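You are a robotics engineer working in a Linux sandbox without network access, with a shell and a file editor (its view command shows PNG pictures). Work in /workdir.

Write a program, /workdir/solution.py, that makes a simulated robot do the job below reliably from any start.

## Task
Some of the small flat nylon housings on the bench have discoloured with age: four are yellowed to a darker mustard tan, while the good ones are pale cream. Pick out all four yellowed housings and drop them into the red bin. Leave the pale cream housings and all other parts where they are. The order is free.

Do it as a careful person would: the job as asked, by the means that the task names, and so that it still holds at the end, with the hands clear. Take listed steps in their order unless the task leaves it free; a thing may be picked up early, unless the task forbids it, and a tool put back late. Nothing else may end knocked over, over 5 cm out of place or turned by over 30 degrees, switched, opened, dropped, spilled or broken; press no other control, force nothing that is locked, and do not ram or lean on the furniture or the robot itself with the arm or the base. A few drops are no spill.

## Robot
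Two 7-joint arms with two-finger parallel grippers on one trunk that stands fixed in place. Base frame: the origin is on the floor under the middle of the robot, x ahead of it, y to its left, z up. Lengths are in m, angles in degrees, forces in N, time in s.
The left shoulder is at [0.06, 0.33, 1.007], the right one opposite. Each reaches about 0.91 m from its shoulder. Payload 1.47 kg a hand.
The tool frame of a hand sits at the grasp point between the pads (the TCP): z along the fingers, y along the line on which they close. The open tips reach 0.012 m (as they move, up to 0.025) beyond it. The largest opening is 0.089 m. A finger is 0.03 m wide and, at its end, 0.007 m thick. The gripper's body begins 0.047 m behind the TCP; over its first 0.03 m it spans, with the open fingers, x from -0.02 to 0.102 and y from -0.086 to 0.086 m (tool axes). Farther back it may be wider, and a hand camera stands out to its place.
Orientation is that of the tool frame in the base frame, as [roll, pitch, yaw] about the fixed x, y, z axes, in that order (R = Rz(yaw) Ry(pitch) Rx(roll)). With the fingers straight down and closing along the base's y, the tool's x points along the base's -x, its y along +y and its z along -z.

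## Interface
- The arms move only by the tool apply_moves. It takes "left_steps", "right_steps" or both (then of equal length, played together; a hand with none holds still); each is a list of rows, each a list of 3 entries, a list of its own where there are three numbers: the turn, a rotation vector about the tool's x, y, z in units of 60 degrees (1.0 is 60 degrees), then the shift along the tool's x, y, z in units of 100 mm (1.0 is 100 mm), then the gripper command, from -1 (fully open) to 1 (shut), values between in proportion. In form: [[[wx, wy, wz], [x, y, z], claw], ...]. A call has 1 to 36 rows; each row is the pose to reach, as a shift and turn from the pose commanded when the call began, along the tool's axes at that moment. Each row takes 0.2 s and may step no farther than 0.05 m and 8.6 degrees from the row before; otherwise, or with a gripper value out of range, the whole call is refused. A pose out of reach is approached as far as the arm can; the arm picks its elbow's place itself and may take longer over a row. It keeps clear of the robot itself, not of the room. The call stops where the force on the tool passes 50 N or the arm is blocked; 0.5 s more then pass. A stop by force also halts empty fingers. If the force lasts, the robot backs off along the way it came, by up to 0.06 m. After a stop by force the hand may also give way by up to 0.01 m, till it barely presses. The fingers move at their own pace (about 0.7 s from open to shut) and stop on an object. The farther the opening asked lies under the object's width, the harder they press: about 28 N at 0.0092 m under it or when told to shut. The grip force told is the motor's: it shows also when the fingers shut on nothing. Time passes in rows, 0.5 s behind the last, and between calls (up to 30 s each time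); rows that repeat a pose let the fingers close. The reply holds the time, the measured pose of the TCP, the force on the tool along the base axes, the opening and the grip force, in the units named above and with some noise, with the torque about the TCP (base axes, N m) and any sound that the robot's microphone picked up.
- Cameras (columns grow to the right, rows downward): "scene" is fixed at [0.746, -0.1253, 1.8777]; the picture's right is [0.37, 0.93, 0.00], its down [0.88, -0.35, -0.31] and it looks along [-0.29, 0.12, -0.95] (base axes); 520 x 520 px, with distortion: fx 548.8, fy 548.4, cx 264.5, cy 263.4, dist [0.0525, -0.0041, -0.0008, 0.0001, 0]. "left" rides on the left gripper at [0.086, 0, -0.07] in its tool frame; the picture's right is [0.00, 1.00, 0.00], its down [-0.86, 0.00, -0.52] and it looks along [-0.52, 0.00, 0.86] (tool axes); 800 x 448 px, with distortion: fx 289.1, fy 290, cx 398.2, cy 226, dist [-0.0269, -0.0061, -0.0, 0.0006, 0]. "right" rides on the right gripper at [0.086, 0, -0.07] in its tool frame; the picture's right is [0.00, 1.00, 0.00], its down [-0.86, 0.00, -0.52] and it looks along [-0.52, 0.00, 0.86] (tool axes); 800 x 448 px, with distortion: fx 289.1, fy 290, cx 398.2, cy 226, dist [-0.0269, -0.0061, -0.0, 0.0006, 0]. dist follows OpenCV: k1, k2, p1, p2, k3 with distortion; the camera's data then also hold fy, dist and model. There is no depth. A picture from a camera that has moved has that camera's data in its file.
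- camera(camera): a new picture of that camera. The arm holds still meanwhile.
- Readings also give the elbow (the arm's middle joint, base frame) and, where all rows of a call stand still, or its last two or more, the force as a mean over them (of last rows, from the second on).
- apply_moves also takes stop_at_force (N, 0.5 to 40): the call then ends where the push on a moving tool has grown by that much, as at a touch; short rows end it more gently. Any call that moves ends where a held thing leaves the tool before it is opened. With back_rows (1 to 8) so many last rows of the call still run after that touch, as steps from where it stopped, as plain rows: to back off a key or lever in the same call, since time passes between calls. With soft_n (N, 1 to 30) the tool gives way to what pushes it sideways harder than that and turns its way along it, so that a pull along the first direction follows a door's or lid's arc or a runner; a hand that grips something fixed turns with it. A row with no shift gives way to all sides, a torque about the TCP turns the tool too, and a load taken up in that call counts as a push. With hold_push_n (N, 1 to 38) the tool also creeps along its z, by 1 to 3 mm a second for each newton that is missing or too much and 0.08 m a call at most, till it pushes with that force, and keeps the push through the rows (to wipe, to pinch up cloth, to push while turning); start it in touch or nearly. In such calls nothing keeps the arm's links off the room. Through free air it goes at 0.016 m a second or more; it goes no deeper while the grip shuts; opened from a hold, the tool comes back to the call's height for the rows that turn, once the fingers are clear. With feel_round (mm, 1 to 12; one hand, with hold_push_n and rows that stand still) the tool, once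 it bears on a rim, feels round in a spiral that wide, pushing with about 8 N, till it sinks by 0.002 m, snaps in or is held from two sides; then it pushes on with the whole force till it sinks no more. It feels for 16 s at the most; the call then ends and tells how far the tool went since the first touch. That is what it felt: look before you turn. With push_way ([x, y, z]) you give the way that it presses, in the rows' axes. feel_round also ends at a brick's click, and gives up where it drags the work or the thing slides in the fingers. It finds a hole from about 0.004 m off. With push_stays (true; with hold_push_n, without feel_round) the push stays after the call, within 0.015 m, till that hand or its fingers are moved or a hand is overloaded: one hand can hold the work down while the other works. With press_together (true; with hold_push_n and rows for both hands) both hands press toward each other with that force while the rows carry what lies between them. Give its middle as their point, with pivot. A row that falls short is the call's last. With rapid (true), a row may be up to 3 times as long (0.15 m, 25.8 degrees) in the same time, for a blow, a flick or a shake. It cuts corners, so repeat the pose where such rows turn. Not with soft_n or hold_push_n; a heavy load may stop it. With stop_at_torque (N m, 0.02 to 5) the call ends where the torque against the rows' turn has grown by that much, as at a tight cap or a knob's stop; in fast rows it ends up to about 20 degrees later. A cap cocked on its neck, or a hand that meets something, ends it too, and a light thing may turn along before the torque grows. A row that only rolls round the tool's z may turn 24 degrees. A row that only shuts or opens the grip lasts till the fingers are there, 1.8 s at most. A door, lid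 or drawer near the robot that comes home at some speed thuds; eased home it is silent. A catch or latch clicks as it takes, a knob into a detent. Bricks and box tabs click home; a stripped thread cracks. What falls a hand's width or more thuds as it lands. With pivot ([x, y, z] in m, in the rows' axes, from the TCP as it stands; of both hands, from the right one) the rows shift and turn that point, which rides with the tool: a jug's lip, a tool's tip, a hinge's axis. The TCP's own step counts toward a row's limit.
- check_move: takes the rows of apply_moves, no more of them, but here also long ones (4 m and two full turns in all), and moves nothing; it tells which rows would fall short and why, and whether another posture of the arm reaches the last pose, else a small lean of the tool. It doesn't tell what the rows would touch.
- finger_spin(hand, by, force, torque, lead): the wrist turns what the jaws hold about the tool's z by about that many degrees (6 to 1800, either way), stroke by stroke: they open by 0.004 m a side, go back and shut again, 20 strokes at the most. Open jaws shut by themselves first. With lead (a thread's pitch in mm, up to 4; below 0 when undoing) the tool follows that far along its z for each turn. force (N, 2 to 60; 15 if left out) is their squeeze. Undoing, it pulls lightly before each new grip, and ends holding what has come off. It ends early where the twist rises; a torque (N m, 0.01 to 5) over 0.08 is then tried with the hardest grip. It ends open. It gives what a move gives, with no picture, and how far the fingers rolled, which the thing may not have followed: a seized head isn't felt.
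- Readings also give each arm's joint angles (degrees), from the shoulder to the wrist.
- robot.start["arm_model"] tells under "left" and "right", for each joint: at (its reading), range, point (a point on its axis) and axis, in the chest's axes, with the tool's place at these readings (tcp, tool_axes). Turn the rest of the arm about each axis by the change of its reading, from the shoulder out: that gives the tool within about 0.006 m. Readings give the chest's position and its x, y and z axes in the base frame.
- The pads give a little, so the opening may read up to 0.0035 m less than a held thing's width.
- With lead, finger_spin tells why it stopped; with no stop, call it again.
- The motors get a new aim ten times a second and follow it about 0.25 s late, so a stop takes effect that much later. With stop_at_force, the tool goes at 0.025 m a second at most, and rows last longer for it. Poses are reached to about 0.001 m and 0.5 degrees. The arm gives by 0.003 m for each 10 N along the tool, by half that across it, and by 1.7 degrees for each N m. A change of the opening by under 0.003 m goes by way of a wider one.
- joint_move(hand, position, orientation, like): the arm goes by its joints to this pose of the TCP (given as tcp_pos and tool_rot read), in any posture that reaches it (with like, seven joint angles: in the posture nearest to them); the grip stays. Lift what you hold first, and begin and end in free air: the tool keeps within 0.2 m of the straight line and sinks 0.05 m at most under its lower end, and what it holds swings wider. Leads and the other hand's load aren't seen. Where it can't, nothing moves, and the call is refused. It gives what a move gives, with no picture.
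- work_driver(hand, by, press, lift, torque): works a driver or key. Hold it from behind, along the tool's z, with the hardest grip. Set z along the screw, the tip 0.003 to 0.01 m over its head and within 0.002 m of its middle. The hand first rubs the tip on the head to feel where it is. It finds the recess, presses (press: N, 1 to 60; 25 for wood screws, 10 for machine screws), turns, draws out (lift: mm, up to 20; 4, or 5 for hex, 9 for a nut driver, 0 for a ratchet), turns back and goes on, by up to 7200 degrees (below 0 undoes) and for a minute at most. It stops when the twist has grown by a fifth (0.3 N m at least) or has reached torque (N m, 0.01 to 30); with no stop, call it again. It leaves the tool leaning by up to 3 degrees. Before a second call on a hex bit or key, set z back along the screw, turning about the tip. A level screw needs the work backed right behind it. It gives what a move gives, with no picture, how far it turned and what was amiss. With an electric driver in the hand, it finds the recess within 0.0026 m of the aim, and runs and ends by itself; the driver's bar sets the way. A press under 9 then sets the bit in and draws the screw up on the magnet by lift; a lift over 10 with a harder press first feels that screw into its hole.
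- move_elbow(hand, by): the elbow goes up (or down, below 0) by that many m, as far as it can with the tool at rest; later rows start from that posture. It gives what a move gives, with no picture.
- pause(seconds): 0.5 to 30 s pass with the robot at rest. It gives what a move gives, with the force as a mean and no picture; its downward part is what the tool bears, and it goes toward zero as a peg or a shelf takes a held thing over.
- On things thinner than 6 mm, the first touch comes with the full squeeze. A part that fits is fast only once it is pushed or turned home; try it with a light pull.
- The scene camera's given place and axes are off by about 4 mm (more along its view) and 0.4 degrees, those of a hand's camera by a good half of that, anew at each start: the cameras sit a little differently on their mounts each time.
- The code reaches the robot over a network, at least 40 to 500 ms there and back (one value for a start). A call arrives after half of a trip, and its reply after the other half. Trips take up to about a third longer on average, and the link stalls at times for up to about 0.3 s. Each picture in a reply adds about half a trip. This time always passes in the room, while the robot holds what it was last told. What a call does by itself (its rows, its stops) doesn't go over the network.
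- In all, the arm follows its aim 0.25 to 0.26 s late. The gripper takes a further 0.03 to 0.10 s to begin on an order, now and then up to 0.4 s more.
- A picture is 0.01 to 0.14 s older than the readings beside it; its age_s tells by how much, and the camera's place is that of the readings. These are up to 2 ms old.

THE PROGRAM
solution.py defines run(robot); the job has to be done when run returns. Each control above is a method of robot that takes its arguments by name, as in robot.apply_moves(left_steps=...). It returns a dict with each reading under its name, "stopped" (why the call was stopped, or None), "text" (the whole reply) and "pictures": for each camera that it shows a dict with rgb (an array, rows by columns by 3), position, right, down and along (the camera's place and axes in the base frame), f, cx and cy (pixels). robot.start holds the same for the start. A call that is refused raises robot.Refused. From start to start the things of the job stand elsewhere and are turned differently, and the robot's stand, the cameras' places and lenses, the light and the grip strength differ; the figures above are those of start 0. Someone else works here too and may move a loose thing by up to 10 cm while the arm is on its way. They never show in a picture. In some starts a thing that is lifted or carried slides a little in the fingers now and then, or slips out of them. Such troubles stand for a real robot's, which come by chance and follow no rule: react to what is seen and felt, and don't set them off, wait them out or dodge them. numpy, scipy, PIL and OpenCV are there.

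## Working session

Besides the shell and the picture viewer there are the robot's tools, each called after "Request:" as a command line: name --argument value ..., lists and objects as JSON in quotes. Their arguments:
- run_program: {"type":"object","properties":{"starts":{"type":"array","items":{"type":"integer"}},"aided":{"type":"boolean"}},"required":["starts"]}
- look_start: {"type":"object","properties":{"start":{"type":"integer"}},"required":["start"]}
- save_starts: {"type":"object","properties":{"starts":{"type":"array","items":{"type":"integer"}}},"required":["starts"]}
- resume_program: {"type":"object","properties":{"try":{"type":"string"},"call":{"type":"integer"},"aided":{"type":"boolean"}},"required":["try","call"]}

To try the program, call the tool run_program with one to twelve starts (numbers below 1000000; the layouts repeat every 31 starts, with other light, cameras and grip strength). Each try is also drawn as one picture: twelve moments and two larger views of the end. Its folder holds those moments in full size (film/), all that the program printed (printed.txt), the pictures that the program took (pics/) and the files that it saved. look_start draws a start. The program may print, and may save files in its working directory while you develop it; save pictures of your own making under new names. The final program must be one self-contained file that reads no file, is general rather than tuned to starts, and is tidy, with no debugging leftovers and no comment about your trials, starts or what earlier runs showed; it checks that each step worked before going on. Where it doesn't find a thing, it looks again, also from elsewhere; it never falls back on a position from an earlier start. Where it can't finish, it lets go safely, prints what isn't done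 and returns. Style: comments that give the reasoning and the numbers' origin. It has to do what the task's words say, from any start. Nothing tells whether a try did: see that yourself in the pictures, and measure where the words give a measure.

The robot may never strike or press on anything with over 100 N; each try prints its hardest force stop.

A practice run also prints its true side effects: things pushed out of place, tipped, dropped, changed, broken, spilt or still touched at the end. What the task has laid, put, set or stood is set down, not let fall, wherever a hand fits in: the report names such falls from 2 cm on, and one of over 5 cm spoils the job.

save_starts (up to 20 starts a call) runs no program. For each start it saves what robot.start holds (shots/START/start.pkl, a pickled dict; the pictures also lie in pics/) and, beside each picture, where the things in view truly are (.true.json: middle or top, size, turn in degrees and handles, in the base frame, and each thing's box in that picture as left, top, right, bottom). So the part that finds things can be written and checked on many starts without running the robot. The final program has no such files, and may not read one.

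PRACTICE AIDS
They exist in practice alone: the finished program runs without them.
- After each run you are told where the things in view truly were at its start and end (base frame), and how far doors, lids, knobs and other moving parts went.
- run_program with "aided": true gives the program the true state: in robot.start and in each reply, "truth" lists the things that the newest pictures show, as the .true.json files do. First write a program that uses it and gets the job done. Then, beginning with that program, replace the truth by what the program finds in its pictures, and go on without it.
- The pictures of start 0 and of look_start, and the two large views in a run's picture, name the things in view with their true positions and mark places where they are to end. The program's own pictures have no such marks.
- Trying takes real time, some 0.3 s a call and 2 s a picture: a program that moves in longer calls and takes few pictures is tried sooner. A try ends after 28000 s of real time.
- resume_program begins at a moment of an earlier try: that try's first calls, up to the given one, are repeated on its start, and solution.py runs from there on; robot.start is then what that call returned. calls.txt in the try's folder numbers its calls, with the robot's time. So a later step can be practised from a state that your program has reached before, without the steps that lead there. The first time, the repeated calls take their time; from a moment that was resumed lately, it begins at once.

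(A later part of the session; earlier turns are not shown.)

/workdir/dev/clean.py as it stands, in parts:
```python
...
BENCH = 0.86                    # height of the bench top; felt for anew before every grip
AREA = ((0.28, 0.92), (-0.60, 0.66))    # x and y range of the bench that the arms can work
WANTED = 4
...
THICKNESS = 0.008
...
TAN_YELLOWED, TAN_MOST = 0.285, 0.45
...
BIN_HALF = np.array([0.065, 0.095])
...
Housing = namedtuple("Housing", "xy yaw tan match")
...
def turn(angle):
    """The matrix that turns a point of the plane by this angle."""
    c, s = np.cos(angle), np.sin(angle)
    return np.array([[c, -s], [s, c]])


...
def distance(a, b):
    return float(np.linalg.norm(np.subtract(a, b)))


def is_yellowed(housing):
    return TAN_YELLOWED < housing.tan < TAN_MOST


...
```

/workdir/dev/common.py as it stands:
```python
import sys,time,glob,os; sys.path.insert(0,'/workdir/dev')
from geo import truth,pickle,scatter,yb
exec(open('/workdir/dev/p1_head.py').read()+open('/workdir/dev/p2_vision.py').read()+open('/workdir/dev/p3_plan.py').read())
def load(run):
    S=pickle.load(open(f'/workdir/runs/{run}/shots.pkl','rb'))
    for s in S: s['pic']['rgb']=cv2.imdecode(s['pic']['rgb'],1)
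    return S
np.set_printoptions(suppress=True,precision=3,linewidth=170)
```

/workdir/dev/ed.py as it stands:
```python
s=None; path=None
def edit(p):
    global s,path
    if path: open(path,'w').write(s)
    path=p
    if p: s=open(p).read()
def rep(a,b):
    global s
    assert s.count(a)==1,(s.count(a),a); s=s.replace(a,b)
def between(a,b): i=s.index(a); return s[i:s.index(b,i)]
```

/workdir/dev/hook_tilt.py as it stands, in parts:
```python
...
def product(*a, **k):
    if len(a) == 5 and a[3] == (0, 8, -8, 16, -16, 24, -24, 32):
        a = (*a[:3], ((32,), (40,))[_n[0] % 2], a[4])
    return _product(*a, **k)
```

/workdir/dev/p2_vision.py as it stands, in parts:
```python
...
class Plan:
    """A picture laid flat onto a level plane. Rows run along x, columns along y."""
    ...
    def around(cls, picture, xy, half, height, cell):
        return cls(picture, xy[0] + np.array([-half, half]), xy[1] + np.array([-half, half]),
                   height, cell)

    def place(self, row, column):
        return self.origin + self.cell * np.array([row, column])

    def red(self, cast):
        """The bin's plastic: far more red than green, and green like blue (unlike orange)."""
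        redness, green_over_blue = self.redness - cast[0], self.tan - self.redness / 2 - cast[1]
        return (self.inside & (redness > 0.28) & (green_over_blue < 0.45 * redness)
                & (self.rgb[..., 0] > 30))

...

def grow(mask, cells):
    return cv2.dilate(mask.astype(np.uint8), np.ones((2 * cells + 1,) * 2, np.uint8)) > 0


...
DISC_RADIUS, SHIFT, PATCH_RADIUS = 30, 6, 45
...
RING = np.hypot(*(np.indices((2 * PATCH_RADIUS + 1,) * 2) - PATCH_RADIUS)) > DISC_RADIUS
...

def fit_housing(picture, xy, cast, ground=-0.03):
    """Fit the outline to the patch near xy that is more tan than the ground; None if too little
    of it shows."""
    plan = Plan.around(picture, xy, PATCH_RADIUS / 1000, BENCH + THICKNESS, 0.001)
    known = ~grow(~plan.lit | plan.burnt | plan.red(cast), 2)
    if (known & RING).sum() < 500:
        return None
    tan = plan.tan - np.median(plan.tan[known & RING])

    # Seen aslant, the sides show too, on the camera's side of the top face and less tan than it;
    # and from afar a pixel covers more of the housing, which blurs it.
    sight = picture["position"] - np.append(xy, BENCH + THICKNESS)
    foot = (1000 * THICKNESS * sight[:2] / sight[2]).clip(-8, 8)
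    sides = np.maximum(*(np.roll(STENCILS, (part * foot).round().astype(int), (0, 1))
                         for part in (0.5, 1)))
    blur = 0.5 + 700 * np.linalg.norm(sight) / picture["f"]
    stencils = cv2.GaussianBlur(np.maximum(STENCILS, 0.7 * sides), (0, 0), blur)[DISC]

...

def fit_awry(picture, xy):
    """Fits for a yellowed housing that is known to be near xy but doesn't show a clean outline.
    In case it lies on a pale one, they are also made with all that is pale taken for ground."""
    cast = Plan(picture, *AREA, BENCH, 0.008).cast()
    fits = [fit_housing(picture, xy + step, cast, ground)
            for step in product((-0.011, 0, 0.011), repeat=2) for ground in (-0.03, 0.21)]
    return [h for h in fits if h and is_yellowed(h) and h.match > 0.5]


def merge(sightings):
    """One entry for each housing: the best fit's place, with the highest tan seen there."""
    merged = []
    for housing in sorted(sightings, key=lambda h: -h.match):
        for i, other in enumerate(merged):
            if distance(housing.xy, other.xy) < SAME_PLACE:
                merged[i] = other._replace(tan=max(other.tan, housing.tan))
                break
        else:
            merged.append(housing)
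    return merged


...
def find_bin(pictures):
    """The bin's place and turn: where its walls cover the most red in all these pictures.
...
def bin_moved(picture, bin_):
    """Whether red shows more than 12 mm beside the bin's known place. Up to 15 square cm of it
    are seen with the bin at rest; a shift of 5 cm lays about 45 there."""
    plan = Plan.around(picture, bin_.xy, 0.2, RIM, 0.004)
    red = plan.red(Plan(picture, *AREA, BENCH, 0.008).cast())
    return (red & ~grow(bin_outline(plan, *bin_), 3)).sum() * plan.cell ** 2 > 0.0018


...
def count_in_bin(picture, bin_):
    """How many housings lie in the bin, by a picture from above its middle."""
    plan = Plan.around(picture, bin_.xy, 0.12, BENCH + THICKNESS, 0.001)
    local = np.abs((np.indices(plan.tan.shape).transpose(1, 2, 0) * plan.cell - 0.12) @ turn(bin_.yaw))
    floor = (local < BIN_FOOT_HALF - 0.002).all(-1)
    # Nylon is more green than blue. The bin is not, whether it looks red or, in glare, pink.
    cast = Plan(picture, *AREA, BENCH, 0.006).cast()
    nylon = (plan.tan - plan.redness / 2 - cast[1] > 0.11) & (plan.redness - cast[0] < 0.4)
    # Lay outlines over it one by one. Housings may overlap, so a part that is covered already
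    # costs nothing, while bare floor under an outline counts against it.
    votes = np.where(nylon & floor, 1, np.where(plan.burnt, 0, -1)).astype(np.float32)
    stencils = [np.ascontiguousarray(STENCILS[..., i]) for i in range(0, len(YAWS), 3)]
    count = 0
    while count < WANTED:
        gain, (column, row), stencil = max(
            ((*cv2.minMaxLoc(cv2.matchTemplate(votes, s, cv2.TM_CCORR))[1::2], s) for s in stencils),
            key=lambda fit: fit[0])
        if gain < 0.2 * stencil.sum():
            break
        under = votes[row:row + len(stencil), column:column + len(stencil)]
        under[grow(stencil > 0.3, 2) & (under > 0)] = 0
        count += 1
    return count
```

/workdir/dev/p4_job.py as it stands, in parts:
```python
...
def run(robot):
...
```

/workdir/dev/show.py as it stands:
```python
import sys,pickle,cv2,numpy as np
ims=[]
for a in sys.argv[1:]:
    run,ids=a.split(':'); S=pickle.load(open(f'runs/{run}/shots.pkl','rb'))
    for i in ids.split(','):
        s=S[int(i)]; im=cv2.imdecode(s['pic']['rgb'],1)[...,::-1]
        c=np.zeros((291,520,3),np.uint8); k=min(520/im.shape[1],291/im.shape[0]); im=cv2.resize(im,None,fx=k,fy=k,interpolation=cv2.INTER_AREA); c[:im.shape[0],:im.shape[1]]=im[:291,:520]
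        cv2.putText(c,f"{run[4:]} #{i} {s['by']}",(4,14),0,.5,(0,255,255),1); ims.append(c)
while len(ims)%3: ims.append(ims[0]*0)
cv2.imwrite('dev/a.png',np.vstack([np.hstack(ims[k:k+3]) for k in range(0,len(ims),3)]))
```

Request:
run_program --starts '[117,119,121,122,123,124,125,126,127,128]'

```text
start 117: the program ran to its end; ended at 151 s after 85 calls; force stops 0; side effects: none; picture: runs/015_start117/film.png
truly, at the start (base frame, m): yellowed nylon housing middle [0.524, 0.207, 0.864], turned 154.0 degrees; red scrap bin middle [0.592, -0.192, 0.9], turned -169.0 degrees; yellowed nylon housing middle [0.491, 0.017, 0.864], turned 89.0 degrees; yellowed nylon housing middle [0.441, 0.345, 0.864], turned -166.0 degrees; yellowed nylon housing middle [0.455, 0.228, 0.864], turned -140.0 degrees; pale nylon housing middle [0.484, 0.09, 0.864], turned -90.0 degrees
truly, at the end (base frame, m): yellowed nylon housing middle [0.615, -0.207, 0.868], turned 171.0 degrees; red scrap bin middle [0.592, -0.192, 0.9], turned -169.0 degrees; yellowed nylon housing middle [0.604, -0.162, 0.873], turned -68.0 degrees; yellowed nylon housing middle [0.571, -0.237, 0.868], turned -34.0 degrees; yellowed nylon housing middle [0.571, -0.173, 0.868], turned -80.0 degrees; parts tray middle [0.53, -0.55, 0.875], turned -90.0 degrees; nail brush middle [0.49, -0.38, 0.877], turned -10.0 degrees; degreaser spray bottle middle [0.66, -0.7, 0.972], turned -80.0 degrees; sponge middle [0.65, -0.37, 0.876]; green pass bin middle [0.53, -0.83, 0.9], turned -90.0 degrees
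truly, parts that move: kitchen scale tare button slides from 0 (shut) to 2 (open) mm: -0 at the start, -0 to -0 on the way, -0 at the end; degreaser spray bottle trigger turns from 0 (shut) to 20 (open) degrees: -0 at the start, -0 to -0 on the way, -0 at the end; tester power switch turns from -25 (shut) to 25 (open) degrees: -25 at the start, -25 to -25 on the way, -25 at the end; tester range dial turns from -80 (shut) to 80 (open) degrees: -80 at the start, -80 to -80 on the way, -80 at the end; coil test key slides from 0 (shut) to 4 (open) mm: -0 at the start, -0 to -0 on the way, -0 at the end
Done: 4 yellowed housings went into the bin, 4 can be told apart there, and none is seen on the bench.

start 119: the program ran to its end; ended at 153 s after 86 calls; force stops 0; side effects: none; picture: runs/015_start119/film.png
truly, at the start (base frame, m): yellowed nylon housing middle [0.708, -0.103, 0.864], turned 62.0 degrees; red scrap bin middle [0.514, -0.259, 0.9], turned -88.0 degrees; yellowed nylon housing middle [0.646, 0.0, 0.864], turned 52.0 degrees; yellowed nylon housing middle [0.564, 0.395, 0.864], turned 41.0 degrees; yellowed nylon housing middle [0.466, 0.15, 0.864], turned 84.0 degrees; pale nylon housing middle [0.534, 0.04, 0.864], turned -90.0 degrees; pale nylon housing middle [0.634, 0.15, 0.864], turned -90.0 degrees; pale nylon housing middle [0.634, -0.06, 0.864], turned -90.0 degrees
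truly, at the end (base frame, m): yellowed nylon housing middle [0.488, -0.241, 0.868], turned 20.0 degrees; red scrap bin middle [0.514, -0.259, 0.9], turned -88.0 degrees; yellowed nylon housing middle [0.536, -0.239, 0.868], turned 69.0 degrees; yellowed nylon housing middle [0.539, -0.282, 0.872], turned 36.0 degrees; yellowed nylon housing middle [0.498, -0.284, 0.868], turned 34.0 degrees; nail brush middle [0.54, -0.43, 0.877], turned -10.0 degrees; parts tray middle [0.58, -0.6, 0.875], turned -90.0 degrees; degreaser spray bottle trigger middle [0.705, -0.72, 1.04], turned to -0.0 degrees (shut 0.0, open 20.0); sponge middle [0.7, -0.42, 0.876]
truly, parts that move: kitchen scale tare button slides from 0 (shut) to 2 (open) mm: -0 at the start, -0 to -0 on the way, -0 at the end; degreaser spray bottle trigger turns from 0 (shut) to 20 (open) degrees: -0 at the start, -0 to -0 on the way, -0 at the end; tester power switch turns from -25 (shut) to 25 (open) degrees: -25 at the start, -25 to -25 on the way, -25 at the end; tester range dial turns from -80 (shut) to 80 (open) degrees: -80 at the start, -80 to -80 on the way, -80 at the end; coil test key slides from 0 (shut) to 4 (open) mm: -0 at the start, -0 to -0 on the way, -0 at the end; lamp test key slides from 0 (shut) to 4 (open) mm: -0 at the start, -0 to -0 on the way, -0 at the end
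Done: 4 yellowed housings went into the bin, 4 can be told apart there, and none is seen on the bench.

start 121: the program ran to its end; ended at 134 s after 83 calls; force stops 0; side effects: none; picture: runs/015_start121/film.png
truly, at the start (base frame, m): yellowed nylon housing middle [0.682, -0.167, 0.864], turned 118.0 degrees; red scrap bin middle [0.555, -0.251, 0.9], turned -7.0 degrees; yellowed nylon housing middle [0.462, -0.016, 0.864], turned 120.0 degrees; yellowed nylon housing middle [0.568, 0.462, 0.864], turned 57.0 degrees; yellowed nylon housing middle [0.703, 0.132, 0.864], turned -174.0 degrees; pale nylon housing middle [0.534, 0.04, 0.864], turned -90.0 degrees; pale nylon housing middle [0.634, 0.15, 0.864], turned -90.0 degrees
truly, at the end (base frame, m): yellowed nylon housing middle [0.528, -0.277, 0.868], turned 105.0 degrees; red scrap bin middle [0.555, -0.251, 0.9], turned -7.0 degrees; yellowed nylon housing middle [0.535, -0.226, 0.868], turned 83.0 degrees; yellowed nylon housing middle [0.593, -0.24, 0.868], turned 100.0 degrees; yellowed nylon housing middle [0.562, -0.274, 0.873], turned -130.0 degrees; nail brush middle [0.54, -0.43, 0.877], turned -10.0 degrees; parts tray middle [0.58, -0.6, 0.875], turned -90.0 degrees; kitchen scale tare button middle [0.514, 0.845, 0.879], slid to -0.0 (shut 0.0, open 0.002); sponge middle [0.7, -0.42, 0.876]
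truly, parts that move: kitchen scale tare button slides from 0 (shut) to 2 (open) mm: -0 at the start, -0 to -0 on the way, -0 at the end; degreaser spray bottle trigger turns from 0 (shut) to 20 (open) degrees: -0 at the start, -0 to -0 on the way, -0 at the end; tester power switch turns from -25 (shut) to 25 (open) degrees: -25 at the start, -25 to -25 on the way, -25 at the end; tester range dial turns from -80 (shut) to 80 (open) degrees: -80 at the start, -80 to -80 on the way, -80 at the end; coil test key slides from 0 (shut) to 4 (open) mm: -0 at the start, -0 to -0 on the way, -0 at the end
Done: 4 yellowed housings went into the bin, 4 can be told apart there, and none is seen on the bench.

start 122: the program ran to its end; ended at 188 s after 104 calls; force stops 0; side effects: none; picture: runs/015_start122/film.png
truly, at the start (base frame, m): yellowed nylon housing middle [0.516, -0.016, 0.864], turned 11.0 degrees; red scrap bin middle [0.523, -0.227, 0.9], turned -154.0 degrees; yellowed nylon housing middle [0.703, 0.255, 0.864], turned -77.0 degrees; yellowed nylon housing middle [0.586, 0.331, 0.864], turned 159.0 degrees; yellowed nylon housing middle [0.585, 0.207, 0.864], turned -154.0 degrees; pale nylon housing middle [0.534, 0.04, 0.864], turned -90.0 degrees; pale nylon housing middle [0.634, -0.06, 0.864], turned -90.0 degrees
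truly, at the end (base frame, m): yellowed nylon housing middle [0.529, -0.191, 0.868], turned -46.0 degrees; red scrap bin middle [0.523, -0.227, 0.9], turned -154.0 degrees; yellowed nylon housing middle [0.492, -0.218, 0.868], turned -135.0 degrees; yellowed nylon housing middle [0.503, -0.264, 0.868], turned -142.0 degrees; yellowed nylon housing middle [0.558, -0.235, 0.868], turned -79.0 degrees; nail brush middle [0.54, -0.43, 0.877], turned -10.0 degrees; parts tray middle [0.58, -0.6, 0.875], turned -90.0 degrees; sponge middle [0.7, -0.42, 0.876]
truly, parts that move: kitchen scale tare button slides from 0 (shut) to 2 (open) mm: -0 at the start, -0 to -0 on the way, -0 at the end; degreaser spray bottle trigger turns from 0 (shut) to 20 (open) degrees: -0 at the start, -0 to -0 on the way, -0 at the end; tester power switch turns from -25 (shut) to 25 (open) degrees: -25 at the start, -25 to -25 on the way, -25 at the end; tester range dial turns from -80 (shut) to 80 (open) degrees: -80 at the start, -80 to -80 on the way, -80 at the end; coil test key slides from 0 (shut) to 4 (open) mm: -0 at the start, -0 to -0 on the way, -0 at the end
Done: 4 yellowed housings went into the bin, 4 can be told apart there, and none is seen on the bench.

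start 123: the program ran to its end; ended at 187 s after 97 calls; force stops 0; side effects: none; picture: runs/015_start123/film.png
truly, at the start (base frame, m): yellowed nylon housing middle [0.544, -0.096, 0.864], turned 32.0 degrees; red scrap bin middle [0.55, -0.282, 0.9], turned -95.0 degrees; yellowed nylon housing middle [0.572, 0.174, 0.864], turned -148.0 degrees; yellowed nylon housing middle [0.552, 0.241, 0.864], turned 23.0 degrees; yellowed nylon housing middle [0.622, 0.299, 0.864], turned 174.0 degrees; pale nylon housing middle [0.584, -0.01, 0.864], turned -90.0 degrees
truly, at the end (base frame, m): yellowed nylon housing middle [0.525, -0.259, 0.868], turned -8.0 degrees; red scrap bin middle [0.55, -0.282, 0.9], turned -95.0 degrees; yellowed nylon housing middle [0.533, -0.311, 0.868], turned -161.0 degrees; yellowed nylon housing middle [0.569, -0.292, 0.868], turned 113.0 degrees; yellowed nylon housing middle [0.615, -0.249, 0.868], turned 113.0 degrees; nail brush middle [0.59, -0.48, 0.877], turned -10.0 degrees; parts tray middle [0.63, -0.65, 0.875], turned -90.0 degrees
truly, parts that move: kitchen scale tare button slides from 0 (shut) to 2 (open) mm: -0 at the start, -0 to -0 on the way, -0 at the end; tester power switch turns from -25 (shut) to 25 (open) degrees: -25 at the start, -25 to -25 on the way, -25 at the end
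Done: 4 yellowed housings went into the bin, 4 can be told apart there, and none is seen on the bench.

start 124: the program ran to its end; ended at 162 s after 96 calls; force stops 0; side effects: none; picture: runs/015_start124/film.png
truly, at the start (base frame, m): yellowed nylon housing middle [0.504, -0.115, 0.864], turned -95.0 degrees; red scrap bin middle [0.605, -0.264, 0.9], turned -90.0 degrees; yellowed nylon housing middle [0.409, -0.092, 0.864], turned -78.0 degrees; yellowed nylon housing middle [0.508, 0.255, 0.864], turned 103.0 degrees; yellowed nylon housing middle [0.47, -0.046, 0.864], turned 138.0 degrees; pale nylon housing middle [0.484, 0.04, 0.864], turned -90.0 degrees; nail brush middle [0.49, -0.43, 0.877], turned -10.0 degrees
truly, at the end (base frame, m): yellowed nylon housing middle [0.58, -0.26, 0.868], turned -118.0 degrees; red scrap bin middle [0.605, -0.264, 0.9], turned -90.0 degrees; yellowed nylon housing middle [0.629, -0.236, 0.869], turned -158.0 degrees; yellowed nylon housing middle [0.645, -0.299, 0.868], turned 5.0 degrees; yellowed nylon housing middle [0.57, -0.301, 0.868], turned 167.0 degrees; nail brush middle [0.49, -0.43, 0.877], turned -10.0 degrees; parts tray middle [0.53, -0.6, 0.875], turned -90.0 degrees; sponge middle [0.65, -0.42, 0.876]; kitchen scale tare button middle [0.464, 0.845, 0.879], slid to -0.0 (shut 0.0, open 0.002); degreaser spray bottle middle [0.66, -0.75, 0.972], turned -80.0 degrees
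truly, parts that move: kitchen scale tare button slides from 0 (shut) to 2 (open) mm: -0 at the start, -0 to -0 on the way, -0 at the end; degreaser spray bottle trigger turns from 0 (shut) to 20 (open) degrees: -0 at the start, -0 to -0 on the way, -0 at the end; tester power switch turns from -25 (shut) to 25 (open) degrees: -25 at the start, -25 to -25 on the way, -25 at the end; tester range dial turns from -80 (shut) to 80 (open) degrees: -80 at the start, -80 to -80 on the way, -80 at the end; coil test key slides from 0 (shut) to 4 (open) mm: -0 at the start, -0 to -0 on the way, -0 at the end; front contact leaf slides from 0 (shut) to 7 (open) mm: -0 at the start, -0 to -0 on the way, -0 at the end; lamp test key slides from 0 (shut) to 4 (open) mm: -0 at the start, -0 to -0 on the way, -0 at the end; rear contact leaf slides from 0 (shut) to 7 (open) mm: -0 at the start, -0 to -0 on the way, -0 at the end
Done: 4 yellowed housings went into the bin, 4 can be told apart there, and none is seen on the bench.

start 125: the program ran to its end; ended at 149 s after 87 calls; force stops 0; side effects: none; picture: runs/015_start125/film.png
truly, at the start (base frame, m): yellowed nylon housing middle [0.572, -0.059, 0.864], turned -92.0 degrees; red scrap bin middle [0.525, -0.228, 0.9], turned 170.0 degrees; yellowed nylon housing middle [0.564, 0.225, 0.864], turned -86.0 degrees; yellowed nylon housing middle [0.645, 0.053, 0.864], turned 23.0 degrees; yellowed nylon housing middle [0.484, 0.104, 0.864], turned 24.0 degrees; pale nylon housing middle [0.534, 0.04, 0.864], turned -90.0 degrees
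truly, at the end (base frame, m): yellowed nylon housing middle [0.548, -0.208, 0.868], turned -169.0 degrees; red scrap bin middle [0.525, -0.228, 0.9], turned 170.0 degrees; yellowed nylon housing middle [0.498, -0.244, 0.872], turned -98.0 degrees; yellowed nylon housing middle [0.537, -0.254, 0.868], turned 16.0 degrees; yellowed nylon housing middle [0.504, -0.195, 0.868], turned 56.0 degrees; nail brush middle [0.54, -0.43, 0.877], turned -10.0 degrees; parts tray middle [0.58, -0.6, 0.875], turned -90.0 degrees; degreaser spray bottle trigger middle [0.705, -0.72, 1.04], turned to -0.0 degrees (shut 0.0, open 20.0); sponge middle [0.7, -0.42, 0.876]
truly, parts that move: kitchen scale tare button slides from 0 (shut) to 2 (open) mm: -0 at the start, -0 to -0 on the way, -0 at the end; degreaser spray bottle trigger turns from 0 (shut) to 20 (open) degrees: -0 at the start, -0 to -0 on the way, -0 at the end; tester power switch turns from -25 (shut) to 25 (open) degrees: -25 at the start, -25 to -25 on the way, -25 at the end; tester range dial turns from -80 (shut) to 80 (open) degrees: -80 at the start, -80 to -80 on the way, -80 at the end; coil test key slides from 0 (shut) to 4 (open) mm: -0 at the start, -0 to -0 on the way, -0 at the end
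Done: 4 yellowed housings went into the bin, 4 can be told apart there, and none is seen on the bench.

start 126: the program ran to its end; ended at 135 s after 83 calls; force stops 0; side effects: none; picture: runs/015_start126/film.png
truly, at the start (base frame, m): yellowed nylon housing middle [0.705, -0.082, 0.864], turned -21.0 degrees; red scrap bin middle [0.535, -0.321, 0.9], turned 44.0 degrees; yellowed nylon housing middle [0.612, 0.016, 0.864], turned -56.0 degrees; yellowed nylon housing middle [0.491, 0.1, 0.864], turned -60.0 degrees; yellowed nylon housing middle [0.465, -0.016, 0.864], turned 39.0 degrees; pale nylon housing middle [0.533, -0.01, 0.864], turned -90.0 degrees; pale nylon housing middle [0.634, 0.1, 0.864], turned -90.0 degrees; pale nylon housing middle [0.633, -0.11, 0.864], turned -90.0 degrees
truly, at the end (base frame, m): yellowed nylon housing middle [0.529, -0.362, 0.868], turned -50.0 degrees; red scrap bin middle [0.535, -0.321, 0.9], turned 44.0 degrees; yellowed nylon housing middle [0.575, -0.327, 0.868], turned -74.0 degrees; yellowed nylon housing middle [0.538, -0.3, 0.872], turned -55.0 degrees; yellowed nylon housing middle [0.502, -0.316, 0.868], turned -38.0 degrees; nail brush middle [0.54, -0.48, 0.877], turned -10.0 degrees; parts tray middle [0.58, -0.65, 0.875], turned -90.0 degrees; kitchen scale tare button middle [0.514, 0.795, 0.879], slid to -0.0 (shut 0.0, open 0.002); sponge middle [0.7, -0.47, 0.876]
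truly, parts that move: kitchen scale tare button slides from 0 (shut) to 2 (open) mm: -0 at the start, -0 to -0 on the way, -0 at the end; degreaser spray bottle trigger turns from 0 (shut) to 20 (open) degrees: -0 at the start, -0 to -0 on the way, -0 at the end; tester power switch turns from -25 (shut) to 25 (open) degrees: -25 at the start, -25 to -25 on the way, -25 at the end; tester range dial turns from -80 (shut) to 80 (open) degrees: -80 at the start, -80 to -80 on the way, -80 at the end; coil test key slides from 0 (shut) to 4 (open) mm: -0 at the start, -0 to -0 on the way, -0 at the end; lamp test key slides from 0 (shut) to 4 (open) mm: -0 at the start, -0 to -0 on the way, -0 at the end
Done: 4 yellowed housings went into the bin, 4 can be told apart there, and none is seen on the bench.

start 127: the program ran to its end; ended at 135 s after 86 calls; force stops 0; side effects: none; picture: runs/015_start127/film.png
truly, at the start (base frame, m): yellowed nylon housing middle [0.426, -0.181, 0.864], turned -170.0 degrees; red scrap bin middle [0.606, -0.215, 0.9], turned -155.0 degrees; yellowed nylon housing middle [0.647, -0.009, 0.864], turned 1.0 degrees; yellowed nylon housing middle [0.477, 0.448, 0.864], turned 23.0 degrees; yellowed nylon housing middle [0.634, 0.221, 0.864], turned -19.0 degrees; pale nylon housing middle [0.484, 0.04, 0.864], turned -90.0 degrees; pale nylon housing middle [0.584, 0.15, 0.864], turned -90.0 degrees; pale nylon housing middle [0.583, -0.06, 0.864], turned -90.0 degrees
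truly, at the end (base frame, m): yellowed nylon housing middle [0.609, -0.184, 0.868], turned 133.0 degrees; red scrap bin middle [0.606, -0.215, 0.9], turned -155.0 degrees; yellowed nylon housing middle [0.638, -0.228, 0.868], turned -39.0 degrees; yellowed nylon housing middle [0.605, -0.261, 0.868], turned 32.0 degrees; yellowed nylon housing middle [0.555, -0.182, 0.868], turned 28.0 degrees; nail brush middle [0.49, -0.43, 0.877], turned -10.0 degrees; parts tray middle [0.53, -0.6, 0.875], turned -90.0 degrees; sponge middle [0.65, -0.42, 0.876]; degreaser spray bottle middle [0.66, -0.75, 0.972], turned -80.0 degrees
truly, parts that move: kitchen scale tare button slides from 0 (shut) to 2 (open) mm: -0 at the start, -0 to -0 on the way, -0 at the end; degreaser spray bottle trigger turns from 0 (shut) to 20 (open) degrees: -0 at the start, -0 to -0 on the way, -0 at the end; tester power switch turns from -25 (shut) to 25 (open) degrees: -25 at the start, -25 to -25 on the way, -25 at the end; tester range dial turns from -80 (shut) to 80 (open) degrees: -80 at the start, -80 to -80 on the way, -80 at the end; coil test key slides from 0 (shut) to 4 (open) mm: -0 at the start, -0 to -0 on the way, -0 at the end
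Done: 4 yellowed housings went into the bin, 4 can be told apart there, and none is seen on the bench.

start 128: the program ran to its end; ended at 194 s after 92 calls; force stops 0; side effects: none; picture: runs/015_start128/film.png
truly, at the start (base frame, m): yellowed nylon housing middle [0.689, 0.084, 0.864], turned 165.0 degrees; red scrap bin middle [0.597, -0.172, 0.9], turned -151.0 degrees; yellowed nylon housing middle [0.748, 0.097, 0.864], turned 177.0 degrees; yellowed nylon housing middle [0.566, 0.337, 0.864], turned -164.0 degrees; yellowed nylon housing middle [0.548, 0.229, 0.864], turned -51.0 degrees; pale nylon housing middle [0.584, 0.09, 0.864], turned -90.0 degrees; pale nylon housing middle [0.683, -0.01, 0.864], turned -90.0 degrees
truly, at the end (base frame, m): yellowed nylon housing middle [0.619, -0.184, 0.868], turned -174.0 degrees; red scrap bin middle [0.597, -0.172, 0.9], turned -151.0 degrees; yellowed nylon housing middle [0.605, -0.144, 0.868], turned 106.0 degrees; yellowed nylon housing middle [0.6, -0.245, 0.868], turned 129.0 degrees; yellowed nylon housing middle [0.566, -0.161, 0.868], turned -80.0 degrees; nail brush middle [0.59, -0.38, 0.877], turned -10.0 degrees; parts tray middle [0.63, -0.55, 0.875], turned -90.0 degrees; degreaser spray bottle trigger middle [0.755, -0.67, 1.04], turned to -0.0 degrees (shut 0.0, open 20.0)
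truly, parts that move: degreaser spray bottle trigger turns from 0 (shut) to 20 (open) degrees: -0 at the start, -0 to -0 on the way, -0 at the end; tester power switch turns from -25 (shut) to 25 (open) degrees: -25 at the start, -25 to -25 on the way, -25 at the end; tester range dial turns from -80 (shut) to 80 (open) degrees: -80 at the start, -80 to -80 on the way, -80 at the end
Done: 4 yellowed housings went into the bin, 4 can be told apart there, and none is seen on the bench.
```

```bash
cd /workdir; python3 dev/events.py $(cd runs; ls -d 015*) | sed 's/T\.88[0-9]//g'; ls runs/015_start122; grep -h "^plan_drop" runs/015*/log.txt | sed 's/.* \([0-9.]*\) *\] h.* t\([-0-9]*\)).*/\2 \1/' | sort | uniq -c | tr '\n' ';' | tr -s ' '
```

```text
start117 Jl Jr i r w36 SLIP@20(0.607,-0.164,0.933) C0 | i l w39 C1 | i l w36 C2 | i l w36 C4 |
start119 Jl Jr i r w36 C1 | i r w39 C2 | i i i r w36 C3 | i l w36 C4 |
start121 Jl Jr i r w36 C1 | i r w36 C2 | i l w36 C3 | i l w36 C4 |
start122 Jl Jr i r w36 C1 | i l w36 C2 | i l w36 SLIP@55(0.506,-0.178,0.989) C2 | i r w39 C3 | i l w36 C4 |
start123 Jl Jr i r w0 w56 i i r w42 C1 | i l w36 C2 | i l w36 C3 | i l w36 C4 | Jl
start124 Jl Jr i r w0 w56 i i r w39 C1 | i r w36 C2 | i r w36 C3 | i l w36 C4 |
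start125 Jl Jr i r w39 C1 | i r w39 C2 | i r w36 C3 | i i l w36 C4 |
start126 Jl Jr i r w36 C1 | i r w36 C2 | i r w36 C3 | i r w36 C3 | C4 |
start127 Jl Jr i r w36 C1 | i r w36 C2 | i i l w36 C3 | i l w36 C4 | Jl
start128 Jl Jr i l w39 C1 | i l w0 w59 i i l w36 C2 | i l w36 C3 | i l w36 C4 |
calls.txt
film
film.png
log.txt
pics
printed.txt
shots.pkl
solution.py
 21 0 0.929; 1 10 0.959; 2 20 0.938; 2 20 0.948; 1 20 0.958; 3 20 0.968; 5 30 0.916; 1 30 0.936; 1 30 0.946; 1 30 0.966; 1 30 0.976; 2 40 0.934;
```

```bash
cd /workdir; grep "look_into_bin #" runs/015_start117/log.txt | tr '\n' ' '; ids=$(grep "look_into_bin #" runs/015_start117/log.txt | sed 's/.*#//' | head -3 | paste -sd,); python3 dev/show.py 015_start117:$ids
```

```text
24 camera right look_into_bin #6 44 camera left look_into_bin #12 63 camera left look_into_bin #18 83 camera left look_into_bin #24 
```

View /workdir/dev/a.png

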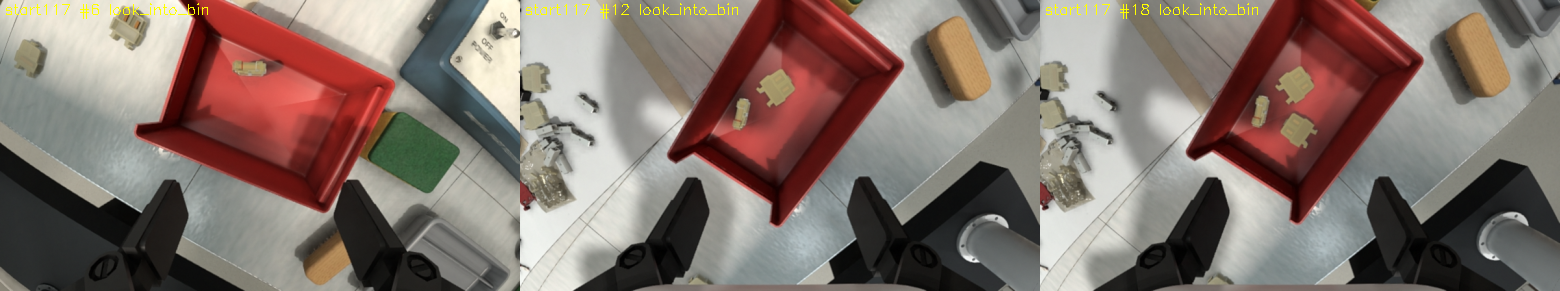

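```bash
cd /workdir; python3 - <<'E'
exec(open('dev/ed.py').read())
edit('dev/p2_vision.py')
rep('''        count += 1
    return count
''','''        count += 1
    # One that stands on its edge fits no outline, but leaves a patch of 8 x 36 mm or more.
    rest = cv2.morphologyEx((votes > 0).astype(np.uint8), cv2.MORPH_OPEN, np.ones((6, 6), np.uint8))
    areas = cv2.connectedComponentsWithStats(rest)[2][1:, cv2.CC_STAT_AREA]
    return min(count + int((areas > 250).sum()), WANTED)
''')
edit(None)
E
cat > dev/t7.py <<'E'
from common import *
from multiprocessing import Pool
def one(run):
    S=pickle.load(open(f'/workdir/runs/{run}/shots.pkl','rb')); out=[]
    for i,s in enumerate(S):
        if s['by'] in('count','look_into_bin') and s['state'][s['cam']+'_grip_width']>.06:
            s['pic']['rgb']=cv2.imdecode(s['pic']['rgb'],1); b=find_bin([s['pic']])
            if b is None: out.append('-'); continue
            c=count_in_bin(s['pic'],b)
            if s['truth']:
                n=sum('yellowed' in t['name'] and (np.abs((np.array(t['centre'][:2])-b.xy)@turn(b.yaw))<BIN_HALF).all() for t in s['truth'])
                out.append('.' if c==n else f'({c}/{n}#{i})')
            else: out.append(str(c))
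    return run[1:3]+run[9:]+':'+''.join(out[:9])
if __name__=='__main__':
    runs=[os.path.basename(os.path.dirname(p)) for p in sorted(glob.glob('/workdir/runs/*/shots.pkl')) if int(p.split('/')[-2][:3])>=6]
    print(' '.join(Pool(2).map(one,runs)))
E
cd dev; python3 t7.py
```

```text
0612:.... 0621:...(3/4#24)(3/4#26)(3/4#32)(3/4#38) 0627:.... 063:.... 066:.... 069:.... 071:.... 0710:.. 0711:.... 072:.... 074:.... 075:.... 077:..... 078:.... 0810:...... 0813:...... 0814:....... 0915:....... 0916:....... 0917:....... 1018:... 1019:.... 1020:....(3/4#39)(3/4#41) 1318:....(3/4#35) 1319:.... 1322:.... 1420:..(2/3#19)(3/4#33)(3/4#35) 1423:..... 15117:1234 15119:1234 15121:1234 15122:12234 15123:1234 15124:1234 15125:1234 15126:12344 15127:1234 15128:1234
```

```bash
cd /workdir; python3 - <<'E'
exec(open('dev/ed.py').read())
edit('dev/p2_vision.py')
rep(between('def fit_awry(','def merge('),'''def fit_awry(picture, xy):
    """Fits for a yellowed housing that is known to be near xy but shows no clean outline."""
    cast = colour_cast(picture)
    # In case it lies on a pale one, the outline is also fitted with all that is pale as ground.
    fits = [fit_housing(picture, xy + step, cast, ground)
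            for step in product((-0.011, 0, 0.011), repeat=2) for ground in (-0.03, 0.21)]
    fits = [h for h in fits if h and h.match > 0.88]
    # On its edge it is a mere patch of 3 square cm or more, whose middle is 18 mm over the
    # bench. The jaws are to shut across its narrow way. Any outline goes before this.
    plan, known, tan = close_up(picture, xy, BENCH + 0.018, cast)
    if tan is not None:
        patch = known & ~RING & (cv2.GaussianBlur(tan, (0, 0), 1) > TAN_YELLOWED)
        if patch.sum() > 200:
            cells = np.argwhere(patch)
            narrow = np.linalg.eigh(np.cov(cells.T))[1][:, 0]
            fits.append(Housing(plan.place(*cells.mean(0)), np.arctan2(narrow[1], narrow[0]),
                                float(np.median(tan[patch])), 0.5))
    return [h for h in fits if is_yellowed(h)]


''')
rep(between('def fit_housing(','    # Seen aslant'),'''def close_up(picture, xy, height, cast):
    """A plan of the patch about xy, the cells of it that can be judged, and their tan above that
    of the bench around; None for that if too little of the bench shows."""
    plan = Plan.around(picture, xy, PATCH_RADIUS / 1000, height, 0.001)
    known = ~grow(~plan.lit | plan.burnt | plan.red(cast), 2)
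    bench = plan.tan[known & RING]
    return plan, known, plan.tan - np.median(bench) if len(bench) > 500 else None


def fit_housing(picture, xy, cast, ground=-0.03):
    """Fit the outline to the patch near xy that is more tan than the ground; None if too little
    of it shows."""
    _, known, tan = close_up(picture, xy, BENCH + THICKNESS, cast)
    if tan is None:
        return None

''')
rep('''def grow(mask''','''def colour_cast(picture):
    return Plan(picture, *AREA, BENCH, 0.006).cast()


def grow(mask''')
rep("plan.red(Plan(picture, *AREA, BENCH, 0.008).cast())","plan.red(colour_cast(picture))")
rep("cast = Plan(picture, *AREA, BENCH, 0.006).cast()\n    nylon","cast = colour_cast(picture)\n    nylon")
edit(None)
E
cd dev; python3 - <<'E'
from common import *
for run,xy in (('013_start18',(.503,.126)),('013_start19',(.608,.366)),('008_start10',(.452,.035))):
    S=load(run); ov=[i for i,s in enumerate(S) if s['by']=='overview'][0]; n=0
    for i,s in list(enumerate(S))[ov:]:
        if s['by']=='inspect' and s['cam']!='scene' and distance(s['state'][s['cam']+'_tcp_pos'][:2],xy)<.15 and n<4:
            n+=1; T=[t for t in s['truth'] if 'yellowed' in t['name'] and distance(t['centre'][:2],xy)<.04]
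            F=sorted(fit_awry(s['pic'],np.array(xy)),key=lambda h:-h.match); F=F[:1]+[h for h in F[1:] if h.match==.5]
            print(run[4:],i,[(t['centre'],t['yaw']) for t in T] if n==1 else '',[(h.xy.round(3).tolist(),round(np.degrees(h.yaw)),round(h.tan,2),round(h.match,2)) for h in F])
E
```

```text
start18 26 [([0.511, 0.128, 0.879], -102.0)] [([0.51, 0.119], 169, 0.35, 0.5)]
start18 27  []
start18 28  [([0.51, 0.124], -162, 0.42, 0.5)]
start18 29  [([0.51, 0.128], -166, 0.31, 0.5)]
start19 26 [([0.614, 0.364, 0.879], 91.0)] [([0.614, 0.361], -179, 0.38, 0.5)]
start19 27  []
start19 28  [([0.617, 0.361], -174, 0.36, 0.5)]
start19 29  [([0.614, 0.366], -153, 0.35, 0.5)]
start10 36 [([0.448, 0.055, 0.87], 144.0), ([0.461, 0.017, 0.87], 56.0)] [([0.463, 0.018], 56, 0.35, 0.93), ([0.458, 0.027], 178, 0.36, 0.5)]
start10 37  [([0.453, 0.034], -163, 0.36, 0.5)]
start10 38  [([0.451, 0.035], -156, 0.36, 0.5)]
start10 39  [([0.448, 0.035], -162, 0.36, 0.5)]
```

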